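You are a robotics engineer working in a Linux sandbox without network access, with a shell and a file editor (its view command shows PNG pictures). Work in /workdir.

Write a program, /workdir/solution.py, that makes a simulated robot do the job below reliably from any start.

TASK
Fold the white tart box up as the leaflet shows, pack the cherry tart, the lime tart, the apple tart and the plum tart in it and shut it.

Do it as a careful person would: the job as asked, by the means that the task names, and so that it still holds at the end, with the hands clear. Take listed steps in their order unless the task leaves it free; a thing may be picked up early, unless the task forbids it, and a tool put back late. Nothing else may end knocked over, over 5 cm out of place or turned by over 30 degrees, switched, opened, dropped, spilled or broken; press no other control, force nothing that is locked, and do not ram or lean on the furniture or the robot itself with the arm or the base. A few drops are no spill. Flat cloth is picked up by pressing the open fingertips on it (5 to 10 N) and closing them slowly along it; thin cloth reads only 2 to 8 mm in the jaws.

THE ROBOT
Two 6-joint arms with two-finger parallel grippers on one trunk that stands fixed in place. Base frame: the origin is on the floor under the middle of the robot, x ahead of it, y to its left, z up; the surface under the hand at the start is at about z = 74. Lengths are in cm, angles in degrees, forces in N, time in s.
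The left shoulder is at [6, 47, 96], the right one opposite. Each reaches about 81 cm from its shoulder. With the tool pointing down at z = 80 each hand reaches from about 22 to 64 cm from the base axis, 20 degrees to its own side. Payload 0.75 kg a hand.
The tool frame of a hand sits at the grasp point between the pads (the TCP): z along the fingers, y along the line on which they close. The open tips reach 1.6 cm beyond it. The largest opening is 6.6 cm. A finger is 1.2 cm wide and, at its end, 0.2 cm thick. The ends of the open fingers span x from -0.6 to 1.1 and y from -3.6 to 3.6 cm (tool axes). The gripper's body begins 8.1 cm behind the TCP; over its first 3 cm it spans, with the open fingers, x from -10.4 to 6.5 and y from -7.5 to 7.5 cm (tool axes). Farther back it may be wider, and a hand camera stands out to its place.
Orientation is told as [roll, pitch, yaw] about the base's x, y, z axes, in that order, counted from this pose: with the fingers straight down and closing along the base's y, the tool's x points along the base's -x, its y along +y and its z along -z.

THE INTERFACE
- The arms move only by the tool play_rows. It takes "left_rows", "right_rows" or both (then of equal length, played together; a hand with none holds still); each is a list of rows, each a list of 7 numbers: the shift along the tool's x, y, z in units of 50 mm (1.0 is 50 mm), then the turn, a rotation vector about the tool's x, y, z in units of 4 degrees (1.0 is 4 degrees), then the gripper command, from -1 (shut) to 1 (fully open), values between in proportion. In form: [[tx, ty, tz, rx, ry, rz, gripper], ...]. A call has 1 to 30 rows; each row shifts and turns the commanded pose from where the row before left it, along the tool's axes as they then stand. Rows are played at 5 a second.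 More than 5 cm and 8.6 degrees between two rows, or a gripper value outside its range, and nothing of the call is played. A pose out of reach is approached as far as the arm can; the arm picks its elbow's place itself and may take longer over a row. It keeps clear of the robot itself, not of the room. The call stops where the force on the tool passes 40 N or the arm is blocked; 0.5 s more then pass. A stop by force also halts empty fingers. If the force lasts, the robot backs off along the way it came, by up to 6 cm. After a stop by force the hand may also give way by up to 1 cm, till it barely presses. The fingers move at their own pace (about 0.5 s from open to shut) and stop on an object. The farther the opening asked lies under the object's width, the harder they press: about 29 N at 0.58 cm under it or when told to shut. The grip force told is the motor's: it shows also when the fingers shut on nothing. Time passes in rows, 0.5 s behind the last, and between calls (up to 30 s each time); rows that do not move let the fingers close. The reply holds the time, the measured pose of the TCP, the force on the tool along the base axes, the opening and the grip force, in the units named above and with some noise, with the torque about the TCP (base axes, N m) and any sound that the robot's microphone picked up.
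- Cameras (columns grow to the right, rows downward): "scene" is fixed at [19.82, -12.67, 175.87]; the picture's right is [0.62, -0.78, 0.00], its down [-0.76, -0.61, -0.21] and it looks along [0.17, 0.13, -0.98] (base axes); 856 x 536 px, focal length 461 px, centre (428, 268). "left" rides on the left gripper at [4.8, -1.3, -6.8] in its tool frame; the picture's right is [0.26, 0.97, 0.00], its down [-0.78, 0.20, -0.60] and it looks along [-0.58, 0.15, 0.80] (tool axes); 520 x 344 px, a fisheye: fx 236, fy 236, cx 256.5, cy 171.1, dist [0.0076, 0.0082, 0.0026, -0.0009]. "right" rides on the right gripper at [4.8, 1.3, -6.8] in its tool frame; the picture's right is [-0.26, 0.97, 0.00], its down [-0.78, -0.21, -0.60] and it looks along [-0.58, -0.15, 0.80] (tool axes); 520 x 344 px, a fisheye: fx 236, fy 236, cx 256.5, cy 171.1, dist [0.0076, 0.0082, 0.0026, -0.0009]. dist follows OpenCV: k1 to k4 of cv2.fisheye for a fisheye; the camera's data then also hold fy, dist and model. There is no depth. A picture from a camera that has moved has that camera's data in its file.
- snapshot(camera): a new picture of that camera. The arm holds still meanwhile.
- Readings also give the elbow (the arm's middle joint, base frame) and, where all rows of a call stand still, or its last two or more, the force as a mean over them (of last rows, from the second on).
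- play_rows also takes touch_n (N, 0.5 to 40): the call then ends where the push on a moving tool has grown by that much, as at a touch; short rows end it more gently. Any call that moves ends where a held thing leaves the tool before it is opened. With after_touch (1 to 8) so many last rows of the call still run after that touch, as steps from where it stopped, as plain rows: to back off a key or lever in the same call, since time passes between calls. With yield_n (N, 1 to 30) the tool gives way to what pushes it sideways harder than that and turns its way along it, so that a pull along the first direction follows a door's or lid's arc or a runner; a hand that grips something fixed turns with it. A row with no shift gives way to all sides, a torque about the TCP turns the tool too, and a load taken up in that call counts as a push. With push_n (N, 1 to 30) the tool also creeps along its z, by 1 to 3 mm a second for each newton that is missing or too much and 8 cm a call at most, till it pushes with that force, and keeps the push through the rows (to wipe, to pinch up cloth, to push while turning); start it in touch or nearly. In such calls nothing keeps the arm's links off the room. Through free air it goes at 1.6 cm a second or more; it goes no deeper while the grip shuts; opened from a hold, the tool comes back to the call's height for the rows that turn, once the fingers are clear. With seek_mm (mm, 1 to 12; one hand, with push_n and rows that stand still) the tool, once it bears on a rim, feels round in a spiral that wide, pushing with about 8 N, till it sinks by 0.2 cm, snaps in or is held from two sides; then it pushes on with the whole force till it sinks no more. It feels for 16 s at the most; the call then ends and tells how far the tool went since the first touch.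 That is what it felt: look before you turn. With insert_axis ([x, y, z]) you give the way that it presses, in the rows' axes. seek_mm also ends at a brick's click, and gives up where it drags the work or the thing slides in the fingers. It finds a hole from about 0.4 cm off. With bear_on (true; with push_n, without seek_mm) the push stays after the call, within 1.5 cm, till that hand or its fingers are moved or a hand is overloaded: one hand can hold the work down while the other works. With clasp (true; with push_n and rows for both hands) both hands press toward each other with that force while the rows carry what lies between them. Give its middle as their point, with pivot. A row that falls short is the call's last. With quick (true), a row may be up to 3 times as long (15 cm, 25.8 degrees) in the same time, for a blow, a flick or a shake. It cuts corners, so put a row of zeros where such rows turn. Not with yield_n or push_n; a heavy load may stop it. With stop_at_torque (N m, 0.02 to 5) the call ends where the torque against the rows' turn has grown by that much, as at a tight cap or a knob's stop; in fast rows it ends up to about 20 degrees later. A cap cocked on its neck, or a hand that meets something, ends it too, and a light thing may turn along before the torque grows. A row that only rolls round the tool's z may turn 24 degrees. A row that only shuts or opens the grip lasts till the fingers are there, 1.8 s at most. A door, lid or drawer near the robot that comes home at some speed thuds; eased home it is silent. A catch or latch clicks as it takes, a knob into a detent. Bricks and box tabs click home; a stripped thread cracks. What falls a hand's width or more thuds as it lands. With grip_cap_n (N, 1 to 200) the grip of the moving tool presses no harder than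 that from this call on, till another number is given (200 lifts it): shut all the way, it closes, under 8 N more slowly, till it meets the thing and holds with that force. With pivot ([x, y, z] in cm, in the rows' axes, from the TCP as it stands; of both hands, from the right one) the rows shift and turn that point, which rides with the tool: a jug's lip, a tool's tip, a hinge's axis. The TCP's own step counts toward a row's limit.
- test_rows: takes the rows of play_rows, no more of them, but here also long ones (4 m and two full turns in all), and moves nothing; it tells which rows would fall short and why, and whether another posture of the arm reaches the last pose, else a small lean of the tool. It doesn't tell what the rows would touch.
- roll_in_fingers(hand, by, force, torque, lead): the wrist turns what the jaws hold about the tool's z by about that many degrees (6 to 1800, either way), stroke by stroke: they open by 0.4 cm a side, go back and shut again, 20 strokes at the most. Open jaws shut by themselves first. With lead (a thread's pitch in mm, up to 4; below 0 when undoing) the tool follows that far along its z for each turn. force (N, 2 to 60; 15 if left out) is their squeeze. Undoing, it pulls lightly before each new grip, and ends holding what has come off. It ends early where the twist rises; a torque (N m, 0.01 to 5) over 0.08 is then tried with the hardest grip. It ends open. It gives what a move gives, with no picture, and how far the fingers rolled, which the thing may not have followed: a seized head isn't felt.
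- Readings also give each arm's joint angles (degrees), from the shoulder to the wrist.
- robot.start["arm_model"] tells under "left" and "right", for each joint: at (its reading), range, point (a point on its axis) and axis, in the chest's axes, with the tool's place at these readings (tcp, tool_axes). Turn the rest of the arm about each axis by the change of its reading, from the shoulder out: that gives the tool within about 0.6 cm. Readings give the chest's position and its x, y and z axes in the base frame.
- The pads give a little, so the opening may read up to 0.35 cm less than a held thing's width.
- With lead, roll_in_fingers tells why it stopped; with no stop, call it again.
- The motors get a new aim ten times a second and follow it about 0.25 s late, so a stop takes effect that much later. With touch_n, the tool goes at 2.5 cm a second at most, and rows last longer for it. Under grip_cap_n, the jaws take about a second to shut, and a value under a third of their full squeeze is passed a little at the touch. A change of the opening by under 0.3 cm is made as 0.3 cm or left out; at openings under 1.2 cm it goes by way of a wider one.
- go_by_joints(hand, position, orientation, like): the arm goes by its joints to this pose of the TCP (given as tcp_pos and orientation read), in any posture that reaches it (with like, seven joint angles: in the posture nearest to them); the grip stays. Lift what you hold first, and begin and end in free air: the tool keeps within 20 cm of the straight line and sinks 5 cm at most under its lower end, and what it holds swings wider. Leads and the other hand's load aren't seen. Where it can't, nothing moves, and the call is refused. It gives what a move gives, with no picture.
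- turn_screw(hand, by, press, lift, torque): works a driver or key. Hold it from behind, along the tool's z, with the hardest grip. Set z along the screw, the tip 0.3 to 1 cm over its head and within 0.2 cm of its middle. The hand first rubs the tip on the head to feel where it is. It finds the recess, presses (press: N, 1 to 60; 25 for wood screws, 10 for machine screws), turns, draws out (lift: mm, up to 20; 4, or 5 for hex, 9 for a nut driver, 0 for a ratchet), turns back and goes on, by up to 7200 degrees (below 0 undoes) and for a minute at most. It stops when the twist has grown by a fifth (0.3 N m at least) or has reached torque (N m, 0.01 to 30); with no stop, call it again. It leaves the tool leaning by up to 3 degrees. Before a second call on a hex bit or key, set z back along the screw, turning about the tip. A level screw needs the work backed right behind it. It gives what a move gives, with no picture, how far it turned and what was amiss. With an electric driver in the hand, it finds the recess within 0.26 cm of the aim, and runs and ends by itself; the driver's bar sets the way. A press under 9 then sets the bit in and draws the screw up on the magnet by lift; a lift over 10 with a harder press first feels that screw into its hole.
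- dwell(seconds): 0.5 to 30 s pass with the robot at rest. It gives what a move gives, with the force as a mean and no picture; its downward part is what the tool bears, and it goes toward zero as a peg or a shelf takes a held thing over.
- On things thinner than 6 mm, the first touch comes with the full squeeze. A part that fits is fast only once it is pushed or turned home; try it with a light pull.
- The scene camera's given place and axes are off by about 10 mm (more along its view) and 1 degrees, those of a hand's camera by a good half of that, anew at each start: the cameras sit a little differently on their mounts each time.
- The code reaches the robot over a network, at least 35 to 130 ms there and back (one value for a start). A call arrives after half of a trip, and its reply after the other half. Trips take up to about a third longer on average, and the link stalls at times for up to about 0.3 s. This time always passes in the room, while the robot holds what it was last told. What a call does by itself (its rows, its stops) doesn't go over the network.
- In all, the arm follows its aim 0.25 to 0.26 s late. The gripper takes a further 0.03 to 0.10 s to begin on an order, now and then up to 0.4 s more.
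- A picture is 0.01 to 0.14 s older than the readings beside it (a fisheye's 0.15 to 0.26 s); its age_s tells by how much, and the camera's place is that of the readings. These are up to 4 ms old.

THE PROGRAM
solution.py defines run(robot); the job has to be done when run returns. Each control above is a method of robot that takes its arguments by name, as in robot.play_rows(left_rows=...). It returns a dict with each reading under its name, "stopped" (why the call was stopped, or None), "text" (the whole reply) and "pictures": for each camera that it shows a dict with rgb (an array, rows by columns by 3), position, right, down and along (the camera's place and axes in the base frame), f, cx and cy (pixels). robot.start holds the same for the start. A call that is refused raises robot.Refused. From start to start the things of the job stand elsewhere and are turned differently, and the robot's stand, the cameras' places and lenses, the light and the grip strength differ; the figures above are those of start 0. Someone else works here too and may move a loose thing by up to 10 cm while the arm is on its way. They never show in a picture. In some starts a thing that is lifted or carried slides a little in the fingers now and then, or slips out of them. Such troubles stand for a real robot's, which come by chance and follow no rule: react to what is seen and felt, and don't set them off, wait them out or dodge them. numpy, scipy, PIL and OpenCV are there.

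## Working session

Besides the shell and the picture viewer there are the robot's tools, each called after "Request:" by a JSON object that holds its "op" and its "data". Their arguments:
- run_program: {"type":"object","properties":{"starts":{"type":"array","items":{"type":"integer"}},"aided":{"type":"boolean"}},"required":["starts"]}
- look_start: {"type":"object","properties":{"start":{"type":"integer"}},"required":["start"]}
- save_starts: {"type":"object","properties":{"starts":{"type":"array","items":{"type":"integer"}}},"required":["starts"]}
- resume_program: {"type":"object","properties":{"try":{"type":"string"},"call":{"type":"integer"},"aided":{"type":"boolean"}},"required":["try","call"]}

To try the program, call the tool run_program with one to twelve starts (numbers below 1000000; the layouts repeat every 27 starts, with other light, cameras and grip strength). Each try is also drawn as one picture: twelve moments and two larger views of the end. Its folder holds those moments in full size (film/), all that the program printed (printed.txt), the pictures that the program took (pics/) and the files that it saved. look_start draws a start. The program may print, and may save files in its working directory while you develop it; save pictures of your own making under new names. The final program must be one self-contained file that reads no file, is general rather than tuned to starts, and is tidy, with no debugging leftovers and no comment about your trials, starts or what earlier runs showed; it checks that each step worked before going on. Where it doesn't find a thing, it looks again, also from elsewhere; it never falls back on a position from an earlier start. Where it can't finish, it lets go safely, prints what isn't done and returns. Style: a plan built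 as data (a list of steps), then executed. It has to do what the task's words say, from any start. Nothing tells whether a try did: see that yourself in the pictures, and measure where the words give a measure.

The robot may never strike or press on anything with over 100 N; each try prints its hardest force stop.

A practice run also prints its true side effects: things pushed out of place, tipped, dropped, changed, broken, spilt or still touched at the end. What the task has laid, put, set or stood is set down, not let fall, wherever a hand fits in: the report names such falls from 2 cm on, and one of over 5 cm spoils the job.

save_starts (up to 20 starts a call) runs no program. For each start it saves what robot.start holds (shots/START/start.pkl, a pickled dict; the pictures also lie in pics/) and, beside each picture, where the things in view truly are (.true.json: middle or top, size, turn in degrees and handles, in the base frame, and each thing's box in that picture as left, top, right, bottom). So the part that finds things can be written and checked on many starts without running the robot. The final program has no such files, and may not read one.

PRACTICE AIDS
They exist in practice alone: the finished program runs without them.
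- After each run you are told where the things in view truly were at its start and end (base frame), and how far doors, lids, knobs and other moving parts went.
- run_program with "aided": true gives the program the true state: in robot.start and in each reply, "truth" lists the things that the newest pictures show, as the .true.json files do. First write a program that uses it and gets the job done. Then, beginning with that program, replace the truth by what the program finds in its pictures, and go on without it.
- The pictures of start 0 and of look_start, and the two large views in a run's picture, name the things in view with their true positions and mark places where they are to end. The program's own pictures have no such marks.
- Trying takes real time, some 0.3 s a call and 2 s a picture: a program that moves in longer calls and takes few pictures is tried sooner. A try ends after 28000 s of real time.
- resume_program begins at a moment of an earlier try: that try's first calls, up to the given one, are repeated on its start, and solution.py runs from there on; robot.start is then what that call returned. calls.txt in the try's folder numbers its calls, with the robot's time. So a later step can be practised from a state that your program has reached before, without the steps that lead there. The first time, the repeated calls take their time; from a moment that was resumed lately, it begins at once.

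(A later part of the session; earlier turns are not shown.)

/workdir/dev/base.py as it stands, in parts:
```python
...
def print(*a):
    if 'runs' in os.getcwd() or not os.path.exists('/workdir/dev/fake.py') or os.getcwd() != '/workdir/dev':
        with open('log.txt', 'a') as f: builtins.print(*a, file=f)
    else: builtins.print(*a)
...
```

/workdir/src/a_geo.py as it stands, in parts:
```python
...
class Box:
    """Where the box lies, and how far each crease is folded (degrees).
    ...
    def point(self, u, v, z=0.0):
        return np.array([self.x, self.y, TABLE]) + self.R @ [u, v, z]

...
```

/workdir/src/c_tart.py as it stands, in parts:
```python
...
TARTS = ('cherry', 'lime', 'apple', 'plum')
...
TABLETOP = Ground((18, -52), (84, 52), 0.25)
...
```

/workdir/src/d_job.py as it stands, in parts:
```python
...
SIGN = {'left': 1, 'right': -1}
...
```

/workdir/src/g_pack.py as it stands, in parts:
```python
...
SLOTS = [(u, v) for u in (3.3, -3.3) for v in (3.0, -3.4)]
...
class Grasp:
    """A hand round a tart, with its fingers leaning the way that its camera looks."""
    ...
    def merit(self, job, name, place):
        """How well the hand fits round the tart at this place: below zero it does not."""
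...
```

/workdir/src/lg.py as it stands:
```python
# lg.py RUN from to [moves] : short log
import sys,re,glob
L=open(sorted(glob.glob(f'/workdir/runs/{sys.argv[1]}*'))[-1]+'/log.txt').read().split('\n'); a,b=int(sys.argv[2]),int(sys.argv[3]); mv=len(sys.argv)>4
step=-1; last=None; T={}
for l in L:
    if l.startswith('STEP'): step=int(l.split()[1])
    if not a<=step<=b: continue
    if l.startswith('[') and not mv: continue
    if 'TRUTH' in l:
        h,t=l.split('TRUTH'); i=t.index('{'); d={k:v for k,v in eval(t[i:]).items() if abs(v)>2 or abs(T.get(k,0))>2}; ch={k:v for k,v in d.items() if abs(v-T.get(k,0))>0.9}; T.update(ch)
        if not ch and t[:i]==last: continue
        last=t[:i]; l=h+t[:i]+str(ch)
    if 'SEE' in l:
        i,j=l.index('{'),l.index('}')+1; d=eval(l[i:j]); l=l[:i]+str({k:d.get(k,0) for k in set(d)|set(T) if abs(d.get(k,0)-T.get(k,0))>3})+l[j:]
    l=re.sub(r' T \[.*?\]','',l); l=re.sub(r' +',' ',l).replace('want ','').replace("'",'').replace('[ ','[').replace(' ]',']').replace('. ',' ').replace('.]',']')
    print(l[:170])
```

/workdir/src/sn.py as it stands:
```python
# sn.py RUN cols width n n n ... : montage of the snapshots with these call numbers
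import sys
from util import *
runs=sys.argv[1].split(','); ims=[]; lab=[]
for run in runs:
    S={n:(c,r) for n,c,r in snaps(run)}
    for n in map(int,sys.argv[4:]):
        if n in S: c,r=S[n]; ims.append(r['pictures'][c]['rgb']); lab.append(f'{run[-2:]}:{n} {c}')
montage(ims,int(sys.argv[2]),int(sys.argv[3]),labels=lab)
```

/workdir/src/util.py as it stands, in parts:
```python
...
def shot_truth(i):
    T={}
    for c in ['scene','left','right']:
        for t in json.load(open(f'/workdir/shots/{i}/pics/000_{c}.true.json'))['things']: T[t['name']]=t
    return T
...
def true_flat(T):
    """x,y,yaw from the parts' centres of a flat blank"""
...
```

```bash
cd /workdir/src; for r in 046_start16 046_start9 045_start16 035_start16 035_start19; do echo == $r; grep -n STEP /workdir/runs/$r/log.txt | cut -c1-100; done; python3 lg.py 046_start9 3 5 1 | head -90
```

```text
== 046_start16
1:STEP 0 after call 0 t=0 find_box []
19:STEP 1 after call 14 t=14 drag_box [38.5, 3]
34:STEP 2 after call 22 t=33 probe ['inner', 1, 0, 1]
124:STEP 3 after call 93 t=126 probe ['side+', 1, 6.5, -1]
== 046_start9
1:STEP 0 after call 0 t=0 find_box []
19:STEP 1 after call 14 t=13 drag_box [38.5, 3]
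34:STEP 2 after call 22 t=32 probe ['inner', 1, 0, 1]
82:STEP 3 after call 59 t=76 probe ['side+', 1, 6.5, -1]
133:STEP 4 after call 95 t=118
== 045_start16
1:STEP 0 after call 0 t=0 find_box []
19:STEP 1 after call 14 t=14 drag_box [40.7, 4]
27:STEP 2 after call 18 t=25 crease_panel ['inner', 22, 90, 1, 0]
96:STEP 3 after call 67 t=115 drag_box [38.3, 2.5]
104:STEP 4 after call 71 t=126 crease_panel ['side+', 76, 160, 1, 6.5, 1]
158:STEP 5 after call 111 t=203 drag_box [39.2, 2.5]
166:STEP 6 after call 115 t=212 crease_panel ['side-', 76, 160, 1, 5, 1]
229:STEP 7 after call 162 t=300 fold_ears [1]
269:STEP 8 after call 195 t=374 fold_ears [-1]
== 035_start16
1:STEP 0 after call 0 t=0 find_box []
19:STEP 1 after call 14 t=14 drag_box [38.3, 3]
34:STEP 2 after call 22 t=33 crease_panel ['side+', 81, 160, 1, 6.5]
68:STEP 3 after call 50 t=82 drag_box [39.7, 2.5]
76:STEP 4 after call 54 t=92 crease_panel ['side-', 81, 160, 1, 5]
123:STEP 5 after call 93 t=165 fold_ears [1]
165:STEP 6 after call 126 t=243 fold_ears [-1]
191:STEP 7 after call 147 t=288 crease_panel ['inner', 16, 90, 1, -2]
213:STEP 8 after call 161 t=313 park [1]
215:STEP 9 after call 162 t=317 hold [-1, 5.5, 30]
218:STEP 10 after call 164 t=321 roll_front []
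240:STEP 11 after call 185 t=356 peek []
247:STEP 12 after call 189 t=361
== 035_start19
1:STEP 0 after call 0 t=0 find_box []
19:STEP 1 after call 14 t=14 drag_box [38.3, 3]
27:STEP 2 after call 18 t=24 crease_panel ['side+', 81, 160, 1, 6.5]
71:STEP 3 after call 55 t=94 drag_box [39.7, 2.5]
79:STEP 4 after call 59 t=103 crease_panel ['side-', 81, 160, 1, 5]
123:STEP 5 after call 94 t=168 fold_ears [1]
149:STEP 6 after call 115 t=216 fold_ears [-1]
175:STEP 7 after call 136 t=260 crease_panel ['inner', 16, 90, 1, -2]
193:STEP 8 after call 150 t=286 park [1]
195:STEP 9 after call 151 t=290 hold [-1, 5.5, 30]
198:STEP 10 after call 153 t=295 roll_front []
220:STEP 11 after call 174 t=330 peek []
227:STEP 12 after call 178 t=335
STEP 3 after call 59 t=76 probe [side+, 1, 6.5, -1]
[60] t=79 l [2.45 6.05 12.6] off [-0.1 -0.1 0.05] r [-0.3 -0.1 -0.3] F [-7 7 0] w 6.59 gf 0.1
 [61] left ([38.6, 0.5, 74.2], 2.0, 0) {}
 SEE [39.04 -0.07 1.45] {} 0.79
LEVEL side+ -1.8
 !!EASE 63 left [-0.9 8] [-42.69 82.82 14.98 -1.26 83.5 46.01]
[63] t=82 l [8.09 6.5 0.28] off [-0.11 0.25 0.09] r [0.2 0.4 0] F [-7 7 20] w 6.59 gf 0.1
 !!EASE 64 left [-0.8 0] [-42.76 82.32 15.98 -1.26 82.99 45.96]
[64] t=84 l [8.02 6.5 0.28] off [0.11 0.24 0.1] r [0.2 -0.1 0] F [-0 2 13] w 5.55 gf 11.4
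[65] t=85 l [7.3 6.5 0.3] off [0.11 0.28 0.09] r [0.3 0.4 -0] F [10 -4 12] w 5.51 gf 8.5
 [66] right ([38.5, 0.4, 74.1], 2.0, 0) {side+: 5.9}
[67] t=87 l [-0.85 6.5 11] off [0.01 -0.12 -0.21] r [0.1 0.2 -0.2] F [7 -9 -1] w 6.59 gf 0.1
 [68] left ([38.1, 0.4, 74.2], 3.0, 0) {}
 SEE [38.51 -0.1 2.49] {side+: 0} 0.8
LEVEL side+ -2.6
 !!EASE 70 left [-0.2 8] [-42.78 80.56 19.66 -1.87 81.62 45.03]
[70] t=90 l [8.09 6.5 0.26] off [0.02 0.45 0.11] r [0.7 0 -0.2] F [-1 0 21] w 6.46 gf 0.0
 !!EASE 71 left [-0.1 0] [-42.85 80.17 20.42 -1.87 81.23 44.97]
[71] t=91 l [8.02 6.5 0.27] off [0.31 0.42 0.11] r [0.2 -0.3 -0] F [7 -5 13] w 5.83 gf 10.5
[72] t=92 l [7.3 6.5 0.3] off [0.28 0.43 0.1] r [0.1 0.2 0.3] F [9 -3 12] w 5.81 gf 11.8
 [73] right ([38.3, 0.4, 74.1], 3.0, 0) {}
[74] t=95 l [-0.85 6.5 11] off [-0.09 -0.35 -0.34] r [0.2 0.3 -0] F [6 -8 -2] w 6.59 gf 0.0
 [75] left ([37.8, 0.4, 74.2], 4.0, 0) {}
 SEE [38.23 -0.16 3.27] {side+: 0} 0.8
LEVEL side+ -3.4
[77] t=97 l [8.09 6.5 0.25] off [0.26 0.11 0.13] r [0.1 -0.7 -0.3] F [-3 1 19] w 6.52 gf 0.1
[78] t=99 l [8.02 6.5 0.26] off [0.43 0.13 0.1] r [0 -0.6 -0.2] F [9 -8 10] w 5.47 gf 7.1
[79] t=100 l [7.3 6.5 0.3] off [0.39 0.19 0.1] r [-0.4 0.1 0.3] F [11 -7 10] w 5.45 gf 6.2
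 [80] right ([38.0, 0.4, 74.1], 4.0, 0) {}
[81] t=102 l [-0.85 6.5 11] off [-0.25 -0.12 0.01] r [0.1 0.2 -0.2] F [6 -8 -1] w 6.59 gf 0.0
 [82] left ([37.5, 0.4, 74.1], 5.0, 0) {}
 SEE [37.89 -0.06 4.38] {side+: 0} 0.8
LEVEL side+ -4.2
[84] t=105 l [8.09 6.5 0.24] off [0.24 0.29 0.28] r [0.6 -0.2 -0.2] F [-11 11 23] w 6.46 gf 0.1
[85] t=106 l [8.02 6.5 0.25] off [0.91 0.32 0.12] r [-0.3 -1.3 0.2] F [11 -8 10] w 5.21 gf 0.0
[86] t=108 l [7.3 6.5 0.3] off [0.52 0.41 0.08] r [-0.2 -0.2 0.9] F [11 -6 11] w 5.19 gf 0.0
 [87] right ([37.2, 0.4, 74.2], 5.0, 0) {}
[88] t=110 l [-0.85 6.5 11] off [-0.07 -0.27 -0.24] r [0 0.3 -0.3] F [6 -9 -2] w 6.57 gf 0.0
 [89] left ([36.3, 0.3, 74.1], 6.0, 0) {}
 SEE [36.72 -0.19 6.1] {side+: 0} 0.82
LEVEL side+ -5
[91] t=113 l [8.09 6.5 0.23] off [-0 0.12 0.33] r [0.3 -0.4 -0.3] F [-2 1 21] w 6.42 gf 0.2
[92] t=114 l [8.02 6.5 0.24] off [0.79 0.13 0.18] r [-0.3 -1.5 -0.1] F [9 -7 10] w 5.21 gf 0.6
[93] t=115 l [7.3 6.5 0.3] off [0.31 0.26 0.07] r [-0.4 0.1 0.7] F [9 -7 10] w 5.07 gf 0.1
 [94] right ([36.1, 0.3, 74.2], 7.0, 0) {}
[95] t=118 l [-0.85 6.5 11] off [-0.12 -0.08 0.03] r [0.2 0.1 -0.3] F [6 -8 -2] w 6.57 gf 0.1
STEP 4 after call 95 t=118
```

```bash
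cd /workdir/src; python3 lg.py 035_start16 2 4 1 | grep -v -e "^\[.* 1[12]\.[0-9]\]" | head -75; diff <(sed -n '/^class Crease/,/^def crease_panel/p' /workdir/runs/035_start16/solution.py) <(sed -n '/^class Crease/,/^def crease_panel/p' e_ops.py)
```

```text
STEP 2 after call 22 t=33 crease_panel [side+, 81, 160, 1, 6.5]
[23] t=36 r [-11.87 -33.9 21.6] off [-0.01 -0.09 0.09] r [0.1 -0.3 0.2] F [3 2 0] w 6.6 gf 0.0
 [25] left ([38.4, 3.1, 74.2], 1.0, 0) {}
 SEE [38.31 2.96 0.91] {} 0.7
[27] t=40 l [8.09 6.5 0.26] off [0.07 0.29 0.05] r [0.4 -0.1 -0.1] F [-5 3 19] w 6.54 gf 0.1
[28] t=43 l [7.3 6.5 0.3] off [-0.07 0.31 -0.09] r [-0.9 1.1 1.5] F [6 -3 15] w 4.94 gf 0.1
[29] t=47 l [-0.85 6.5 11] off [-0.01 -0.03 -0.26] r [0.1 -0.2 0.2] F [7 -7 -2] w 6.57 gf 0.0
 [30] left ([38.5, 2.9, 74.2], 2.0, 0) {side+: 8.5}
 SEE [38.38 2.8 2.71] {} 0.68
[32] t=49 l [8.06 6.5 0.26] off [-0.02 0.4 0.05] r [0.4 0.1 0] F [-7 6 20] w 6.47 gf 0.1
[33] t=52 l [7.27 6.5 0.3] off [0.23 0.46 -0.02] r [-1.1 1.1 2.2] F [6 -3 17] w 4.94 gf 3.8
[34] t=56 l [-0.85 6.5 11] off [-0.15 0.11 -0.24] r [0.3 0.1 -0.1] F [5 -6 -1] w 6.6 gf 0.1
 [35] left ([37.9, 2.4, 74.2], 6.0, 0) {side+: 24.8}
 SEE [37.82 2.29 6.32] {side+: 36.9} 0.66
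[37] t=59 l [7.15 6.5 0.26] off [-0.12 0.23 0.05] r [0.4 -0.1 -0.2] F [-1 -2 20] w 6.5 gf 0.0
[38] t=62 l [6.36 6.5 0.3] off [0.18 0.26 0.25] r [-1.1 0.9 2] F [4 1 23] w 4.36 gf 0.0
[39] t=64 l [6.36 6.5 0.3] off [0.27 0.29 0.15] r [-0.5 0.3 1.4] F [5 -4 14] w 1.1 gf 4.2
 [40] right ([38.1, 2.3, 74.1], 8.0, 0) {side+: 134.6}
[41] t=69 l [-0.85 6.5 11] off [-0.09 0.03 -0.09] r [0.1 0.1 -0.2] F [4 -7 -3] w 6.59 gf 0.0
 [42] left ([37.8, 2.2, 74.2], 8.0, 0) {side+: 70.6}
 SEE [37.78 2.11 8.46] {} 0.74
[44] t=72 l [4.73 6.5 0.26] off [0.12 0.29 0.03] r [0.2 -0.2 0] F [-3 4 19] w 6.58 gf 0.1
[45] t=75 l [3.94 6.5 0.3] off [0.11 0.31 0.03] r [-0.7 0.7 1.8] F [4 -3 19] w 2.56 gf 5.4
[46] t=78 l [3.94 6.5 0.3] off [0.54 0.35 0.38] r [-0.5 0.1 1.5] F [5 -0 17] w 1.9 gf 7.4
 [47] right ([37.9, 2.2, 74.1], 8.0, 0) {side+: 146.7, front ear+: -23.0, back ear+: -23.3}
[48] t=82 l [-0.85 6.5 11] off [-0.07 -0.05 -0.19] r [-0 0.1 -0.2] F [-1 0 -3] w 6.57 gf 0.1
 [49] left ([37.7, 2.1, 74.1], 8.0, 0) {side+: 82.9, front ear+: -6.6, back ear+: -6.8}
 SEE [37.67 1.9 8.63] {front ear+: 0, back ear+: 0} 0.72
STEP 3 after call 50 t=82 drag_box [39.7, 2.5]
[51] t=86 l [-3 11 2] off [-0.16 0.1 -0.22] r [0.2 0.2 0.3] F [-0 1 2] w 2.97 gf 0.2
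[51] t=86 r [-3 -19 2] off [-0.01 -0.15 0.09] r [-0.2 0.1 0.4] F [-0 -0 2] w 3.0 gf 0.0
[52] t=92 l [1.05 11.65 11] off [-0.05 -0.09 -0.22] r [-0.1 0.2 -0.1] F [-1 1 -4] w 2.97 gf 0.0
[52] t=92 r [-3.76 -17.97 11] off [0.02 -0.1 -0.07] r [-0 -0.1 -0.3] F [1 0 -3] w 3.0 gf 0.0
 [53] left ([39.4, 2.7, 74.2], 2.0, 0) {}
 SEE [39.39 2.64 2] {front ear+: 0, back ear+: 0} 0.65
STEP 4 after call 54 t=92 crease_panel [side-, 81, 160, 1, 5]
[55] t=94 r [-13.55 -33.18 21.6] off [0.02 -0.05 0.1] r [0 -0.2 0.4] F [3 4 1] w 6.6 gf 0.0
 SEE [39.41 2.57 2.12] {back ear+: 0, front ear+: 0} 0.68
[59] t=103 l [-8.09 5 0.26] off [-0.16 0.23 -0.02] r [0.4 0.1 0.5] F [-1 3 21] w 6.57 gf 0.2
[60] t=106 l [-7.3 5 0.3] off [-0.06 0.11 -0] r [0.9 -1.3 -1.2] F [-9 6 21] w 5.22 gf 5.3
[61] t=109 l [0.85 5 11] off [-0.06 -0.12 0.04] r [-0.2 -0.1 -0.1] F [-4 7 -0] w 6.6 gf 0.1
 [62] left ([39.5, 2.6, 74.1], 2.0, 0) {side-: 20.3}
 SEE [39.53 2.52 2.12] {back ear+: 0, front ear+: 0} 0.7
[64] t=112 l [-7.85 5 0.26] off [-0.26 0.23 -0.03] r [0.4 0.2 0.2] F [-1 2 22] w 6.6 gf 0.0
[65] t=115 l [-7.06 5 0.3] off [-0.08 0.15 -0.03] r [0.7 -1.3 -1.2] F [-8 6 20] w 4.67 gf 7.2
[66] t=118 l [0.85 5 11] off [-0.02 -0.08 0.16] r [-0.3 -0.4 -0] F [-5 8 0] w 6.6 gf 0.2
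 [67] left ([39.7, 2.5, 74.2], 2.0, 0) {side-: 33.0}
 SEE [39.75 2.42 2.11] {back ear+: 0, front ear+: 0} 0.74
[69] t=121 l [-7.4 5 0.26] off [-0.34 0.31 -0.06] r [0.2 0.3 0.1] F [-0 1 24] w 6.57 gf 0.1
[70] t=124 l [-6.6 5 0.3] off [-0.01 0.2 -0.1] r [0.5 -1.6 -1] F [-7 3 20] w 3.74 gf 0.3
[71] t=127 l [-6.6 5 0.3] off [-0.21 0.14 0.05] r [0.8 -0.6 -1] F [-6 3 16] w 0.76 gf 0.1
 [72] right ([39.8, 2.5, 74.1], 2.0, 0) {side-: 130.0}
[73] t=132 l [0.85 5 11] off [-0.14 -0.04 -0.06] r [0 -0 -0] F [-5 5 0] w 6.6 gf 0.1
 [74] left ([40.3, 2.4, 74.2], 1.0, 0) {side-: 69.4}
 SEE [40.3 2.24 1.88] {back ear+: 0, front ear+: 0} 0.83
[76] t=135 l [-5.01 5 0.26] off [-0.29 0.14 -0.04] r [0.1 0.3 0.1] F [-1 3 24] w 6.58 gf 0.0
[77] t=138 l [-4.22 5 0.3] off [-0 -0.01 0.02] r [0.7 -1.9 -1.1] F [-8 4 21] w 2.36 gf 5.1
[78] t=140 l [-4.22 5 0.3] off [-0.34 -0.02 0.24] r [0.7 -0.3 -1.2] F [-10 6 20] w 1.73 gf 8.2
 [79] right ([40.4, 2.3, 74.1], 1.0, 0) {side-: 145.7, front ear-: -20.4, back ear-: -20.6}
[80] t=145 l [0.85 5 11] off [-0.16 0.05 -0.26] r [0.1 0.3 0.2] F [1 -1 -4] w 6.57 gf 0.0
 [81] left ([40.8, 2.3, 74.2], 1.0, 0) {side-: 81.0, front ear-: -6.4, back ear-: -6.4}
 SEE [40.79 2.15 1.38] {front ear-: 0, front ear+: 0, side-: 67.4, back ear+: 0, back ear-: 0} 0.81
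[83] t=148 l [-5.05 5 0.26] off [-0.28 0.18 -0.03] r [0.1 0.3 0.1] F [-2 4 22] w 6.56 gf 0.1
[84] t=151 l [-4.26 5 0.3] off [0.12 0.02 -0.02] r [0.6 -1.4 -0.8] F [-5 2 18] w 2.08 gf 5.3
 !! [stopped in row 5 (left hand): the held thing left the tool; the commanded pose is now the measured one]
[85] t=153 l [-4.26 5 0.3] off [-0.32 -0.08 0.39] r [0.3 -0.1 -0.8] F [-3 2 3] w 1.87 gf 2.1
 RETRY stopped in row 5 (left hand): the held thing left the tool; the commanded pose is now the measured one
 !!EASE 86 left [-0.1 5] [-37.5 80.21 24.6 -34.09 104.37 -131.66]
[86] t=157 l [-1.38 5.68 13] off [0.16 -0.18 0.93] r [-0.8 -1.3 0.2] F [0 0 -4] w 3.07 gf 0.0
[88] t=161 r [-14.66 -33.07 25.71] off [0.19 0.01 0.56] r [0.4 -1 -0.3] F [0 1 -4] w 6.6 gf 0.1
[90] t=163 r [-14.58 -32.81 21.6] off [0.08 -0.07 -0.11] r [-0.2 -0.1 0.1] F [1 -1 2] w 6.6 gf 0.0
 [92] left ([44.5, 1.3, 74.2], -5.0, 0) {side+: 81.9, side-: 82.7}
 SEE [43.93 1.33 -3.98] {front ear-: 0, front ear+: 0, side-: 92.4, back ear+: 0, back ear-: 0} 0.78
22c22
< def stroke_moves(crease, length, angle, wanted):
---
> def stroke_moves(crease, length, angle, wanted, tilt, level):
29c29
<     inside = min(WIDE - 0.6 - span, length - 0.3)
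---
>     inside = min(WIDE - 0.6 - span, length + 0.2)
31c31
<     level, press, under = -2.6, 14, 0.8
---
>     press, under = 14, 0.8
39,40c39,41
<     pinch = angle > PINCH_FROM
<     tilt = 44
---
>     pinch = angle > PINCH_FROM and wanted > 130
>     while not pinch and tilt > 5 and tilt + np.degrees(np.arcsin(min((height + inside * sin(tilt)) / length, 1))) > wanted:
>         tilt -= 1
43c44
<     turn = [crease.pose(inside, CARD, level, inside + span, press, command=inside + span - under, share=0.12, rows=3)]
---
>     turn = [crease.pose(inside, CARD, level, inside + span, press, command=inside + span - under, share=0.12, rows=5)]
49,50c50,52
<         draw = [crease.pose(inside, CARD, tilt, w, 10, 2) for w in np.linspace(width(tilt) - under, closed, 6)]
<         draw += [crease.pose(inside, CARD, tilt, closed, 10, 2, closed - 0.3, rows=2)]
---
>         draw = [crease.pose(inside, CARD, tilt, w, force, 2)
>                 for w, force in np.linspace((width(tilt) - under, 10), (closed, max(10, HARD * (folded > 135))), 6)]
>         draw += [crease.pose(inside, CARD, tilt, closed, max(10, HARD * (folded > 135)), 2, closed - 0.4, rows=10 if folded > 135 else 2)]
52,54c54,55
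<     back += [crease.pose(inside, 3, tilt * 0.7, WIDE), crease.pose(inside, 8, tilt * 0.3, WIDE), crease.pose(9, 11, 0, WIDE)]
<     back += back[-1:] * 2
<     return [(start, {}), (turn, {'grip_cap_n': 9}), (draw, {'grip_cap_n': 14}), (back, {})]
---
>     back += [crease.pose(inside, 3, tilt * 0.7, WIDE), crease.pose(inside, 8, tilt * 0.3, WIDE)]
>     return [(start, {}), (turn, {'grip_cap_n': 9 if pinch else 12}), (draw, {'grip_cap_n': 30}), (back, {})]
```

```bash
cd /workdir/src; cat > t22.py <<'E'
from g_pack import *
from util import *
import types
fold={'front':90,'rim':90,'inner':90,'side+':90,'side-':90,**{f'{e} ear{s}':92 for e in('front','back') for s in '+-'}}
for bx,by in ((39.5,2.5),(41,2.5),(40.3,1)):
  box=Box(bx,by,0,fold); print(bx,by)
  for side in SIGN:
    for slot in SLOTS:
        job=types.SimpleNamespace(box=box,elbow_room=np.full(TABLETOP.places.shape[:2],30,np.float32),tarts={str(s):box.point(*s)[:2] for s in SLOTS})
        row=[]
        for lean in range(0,41,5):
            m=max((Grasp(side,look,lean).merit(job,str(slot),box.point(*slot)[:2]),look) for look in range(-180,180,15))
            row.append('%5.2f/%4d'%m)
        print(side[0],slot,*row)
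for i in range(27):
    T=shot_truth(i); print(i,*[np.round(T[n+' tart']['centre'][:2]).astype(int) if n+' tart' in T else None for n in TARTS], np.round(true_flat(T)))
E
python3 t22.py; cat /workdir/runs/057_start0/printed.txt | tail
```

```text
39.5 2.5
l (3.3, 3.0)  0.89/ -45  0.85/ -45  0.60/ -45  0.36/ -45  0.12/ -45 -0.02/  45 -0.18/-105 -0.26/-105 -0.32/ -90
l (3.3, -3.4) -1.36/ 135 -0.25/ -45  0.59/ -45  0.38/ -45  0.17/ -45  0.02/  15 -0.03/  15 -0.08/  15 -0.13/  15
l (-3.3, 3.0)  0.88/ -45  0.83/ -45  0.59/ -45  0.35/ -45  0.12/ -45 -0.02/  45 -0.18/  75 -0.26/ -75 -0.32/ -90
l (-3.3, -3.4)  0.85/ -45  0.79/ -45  0.62/  45  0.44/  45  0.18/  45  0.07/  30 -0.15/  30 -0.07/  30 -0.20/  30
r (3.3, 3.0) -5.04/-120 -3.93/  60 -3.49/ 105 -0.30/  60  0.17/  45 -0.02/  45 -0.18/ 105 -0.26/ 105 -0.32/  90
r (3.3, -3.4)  0.02/-150  0.62/  45  0.37/  45  0.17/ 120  0.12/ 135  0.12/ 135 -0.03/  15 -0.08/  15 -0.13/  15
r (-3.3, 3.0) -1.71/-105 -0.40/  60  0.57/  45  0.37/  45  0.16/  45 -0.02/  45 -0.18/  75 -0.26/  75 -0.32/  90
r (-3.3, -3.4)  0.87/  45  0.87/  45  0.86/  45  0.62/  45  0.39/  45  0.17/  45 -0.03/  45 -0.07/  30 -0.20/  30
41 2.5
l (3.3, 3.0)  0.89/ -45  0.85/ -45  0.61/ -45  0.36/ -45  0.12/ -45 -0.02/  45 -0.18/-105 -0.26/-105 -0.32/ -90
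l (3.3, -3.4) -3.44/ 135 -1.17/ -45  0.59/ -45  0.38/ -45  0.18/ -45  0.02/  15 -0.03/  15 -0.08/  15 -0.13/  15
l (-3.3, 3.0)  0.88/ -45  0.84/ -45  0.59/ -45  0.35/ -45  0.12/ -45 -0.02/  45 -0.18/ -75 -0.26/ -75 -0.32/ -90
l (-3.3, -3.4)  0.86/ -45  0.79/ -45  0.58/ -45  0.37/ -45  0.17/ -45  0.07/  30 -0.15/  30 -0.07/  30 -0.20/  30
r (3.3, 3.0) -5.91/-120 -4.80/  60 -3.49/  30 -1.17/  60  0.17/  45 -0.02/  45 -0.22/  45 -0.26/ 105 -0.32/  90
r (3.3, -3.4) -0.90/-120  0.22/  45  0.37/  45  0.17/ 120  0.04/ 120  0.02/  15 -0.03/  15 -0.08/  15 -0.13/  15
r (-3.3, 3.0) -3.44/-135 -1.16/  60  0.54/  45  0.37/  45  0.17/  45 -0.02/  45 -0.18/  75 -0.26/  75 -0.32/  90
r (-3.3, -3.4)  0.88/  45  0.87/  45  0.86/  45  0.63/  45  0.39/  45  0.17/  45 -0.03/  45 -0.07/  30 -0.20/  30
40.3 1
l (3.3, 3.0)  0.89/ -45  0.85/ -45  0.60/ -45  0.36/ -45  0.12/ -45 -0.02/  45 -0.18/-105 -0.26/-105 -0.32/ -90
l (3.3, -3.4) -3.44/ 120 -3.44/ -60 -0.11/ -60  0.38/ -45  0.17/ -45 -0.02/ -45 -0.18/-105 -0.21/  15 -0.32/ -90
l (-3.3, 3.0)  0.88/ -45  0.83/ -45  0.59/ -45  0.35/ -45  0.12/ -45 -0.02/  45 -0.18/ -75 -0.26/ -75 -0.32/ -90
l (-3.3, -3.4)  0.33/  45  0.79/ -45  0.58/ -45  0.37/ -45  0.17/ -45  0.07/  30 -0.15/  30 -0.26/ -75 -0.20/  15
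r (3.3, 3.0) -4.30/-120 -3.44/  60 -1.41/  60  0.38/  45  0.17/  45 -0.02/  45 -0.18/ 105 -0.26/ 105 -0.32/  90
r (3.3, -3.4)  0.29/ -45  0.62/  45  0.40/ 135  0.43/ 135  0.28/ 135  0.12/ 135 -0.03/  15 -0.08/  15 -0.13/  15
r (-3.3, 3.0) -0.65/-135  0.45/  60  0.58/  45  0.37/  45  0.17/  45 -0.02/ 135 -0.18/  75 -0.26/  75 -0.32/  90
r (-3.3, -3.4)  0.88/  45  0.87/  45  0.86/  45  0.63/  45  0.39/  45  0.17/  45 -0.03/ 165 -0.07/  30 -0.20/  30
0 [44 38] [ 34 -30] [30 34] [ 59 -30] [48. 13.  4.]
1 [38 24] [ 34 -40] [50 24] [ 70 -31] [ 46.  -3. -13.]
2 [49 32] [ 36 -31] [61 37] [ 63 -28] [ 48.   7. -31.]
3 [39 33] [ 47 -30] [65 19] [ 57 -31] [ 42.   6. -14.]
4 [36 21] [ 37 -41] [62 28] [ 54 -35] [ 44.  -1. -21.]
5 [36 22] [ 38 -39] [33 30] [ 58 -40] [ 50.   1. -10.]
6 [47 31] [ 39 -31] [62 28] [ 70 -26] [47.  2. 18.]
7 [38 22] [ 40 -38] [58 30] [ 59 -31] [49.  2. -9.]
8 [36 28] [ 66 -33] [47 25] [ 39 -38] [51.  0. -5.]
9 [38 33] [ 37 -37] [50 31] [ 64 -34] [ 42.   9. -27.]
10 [33 34] [ 36 -34] [44 30] [ 56 -37] [40. -2. 26.]
11 [40 27] [ 37 -30] [66 15] [ 58 -39] [47. -0. 14.]
12 [31 29] [ 45 -34] [68 19] [ 55 -35] [ 45.   2. -29.]
13 [36 32] [ 40 -32] [68 19] [ 51 -27] [ 39.   5. -14.]
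14 [39 33] [ 48 -30] [67 24] [ 58 -34] [48.  9.  4.]
15 [39 34] [ 41 -38] [68 30] [ 53 -35] [  50.   -4. -174.]
16 [42 28] [ 44 -40] [60 24] [ 54 -40] [49.  0. 10.]
17 [49 29] [ 54 -28] [65 17] [ 66 -23] [ 44.   0. -24.]
18 [32 28] [ 38 -42] [48 28] [ 36 -34] [45.  2. 17.]
19 [32 31] [ 30 -33] [50 28] [ 63 -31] [46.  1. -1.]
20 [43 28] [ 43 -33] [54 28] [ 63 -38] [49.  2. 10.]
21 [39 32] [ 45 -30] [54 30] [ 72 -29] [ 47.   4. -29.]
22 [41 32] [ 35 -39] [66 24] [ 37 -30] [ 46.   6. -10.]
23 [48 33] [ 43 -35] [64 30] [ 70 -33] [48. -1. 15.]
24 [34 32] [ 38 -34] [58 23] [ 50 -34] [40.  5. 25.]
25 [36 24] [ 35 -35] [57 23] [ 51 -40] [42. -8. 32.]
26 [40 26] [ 38 -39] [49 24] [ 47 -37] [ 42.  -0. -22.]
FAILED a pose is out of reach
```

```bash
cd /workdir/src; cat /workdir/runs/057_start15/log.txt | cut -c1-220 | grep -v "^\[" | head -40; python3 sn.py 057_start15 3 520 16 17 18 20 21 22 24 25 26 29 33
```

```text
STEP 0 after call 0 t=0 find_box []
   [4] left TRUTH ([49.7, -3.7, 74.1], -174.0, 0) {}
   [5] right TRUTH ([49.7, -3.7, 74.1], -174.0, 0) {}
   [7] left TRUTH ([49.7, -3.7, 74.1], -174.0, 0) {}
   [8] right TRUTH ([49.7, -3.7, 74.1], -174.0, 0) {}
   [10] left TRUTH ([49.7, -3.7, 74.1], -174.0, 0) {}
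   [11] right TRUTH ([49.7, -3.7, 74.1], -174.0, 0) {}
   [13] left TRUTH ([49.7, -3.7, 74.1], -174.0, 0) {}
   [14] right TRUTH ([49.7, -3.7, 74.1], -174.0, 0) {}
   CAL [ 49.85  -4.06 185.18] 0.88 [-0.9 -0.1 -0.1  2.  -1.9  0.2 -0.1 -0.4 -0.2 -0.7  0.2  0.1  0.3 -0.5  0.3] [-0.1  0.  -0.1 -1.4  0.9 -0.2  0.1  0.4  0.1  1.3  0.2 -1.8  0.  -0.1 -0.2]
STEP 1 after call 14 t=13 scout []
   [16] scene TRUTH ([49.7, -3.7, 74.1], -174.0, 0) {}
   [17] left TRUTH ([49.7, -3.7, 74.1], -174.0, 0) {}
   [18] right TRUTH ([49.7, -3.7, 74.1], -174.0, 0) {}
   [20] scene TRUTH ([49.7, -3.7, 74.1], -174.0, 0) {}
   [21] left TRUTH ([49.7, -3.7, 74.1], -174.0, 0) {}
   [22] right TRUTH ([49.7, -3.7, 74.1], -174.0, 0) {}
   [24] scene TRUTH ([49.7, -3.7, 74.1], -174.0, 0) {}
   [25] left TRUTH ([49.7, -3.7, 74.1], -174.0, 0) {}
   [26] right TRUTH ([49.7, -3.7, 74.1], -174.0, 0) {}
   [28] scene TRUTH ([49.7, -3.7, 74.1], -174.0, 0) {}
   [29] left TRUTH ([49.7, -3.7, 74.1], -174.0, 0) {}
   [30] right TRUTH ([49.7, -3.7, 74.1], -174.0, 0) {}
   [32] scene TRUTH ([49.7, -3.7, 74.1], -174.0, 0) {}
   [33] left TRUTH ([49.7, -3.7, 74.1], -174.0, 0) {}
   [34] right TRUTH ([49.7, -3.7, 74.1], -174.0, 0) {}
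   RETRY the cherry tart is not to be seen
FAILED the cherry tart is not to be seen
(1560, 1376)
```

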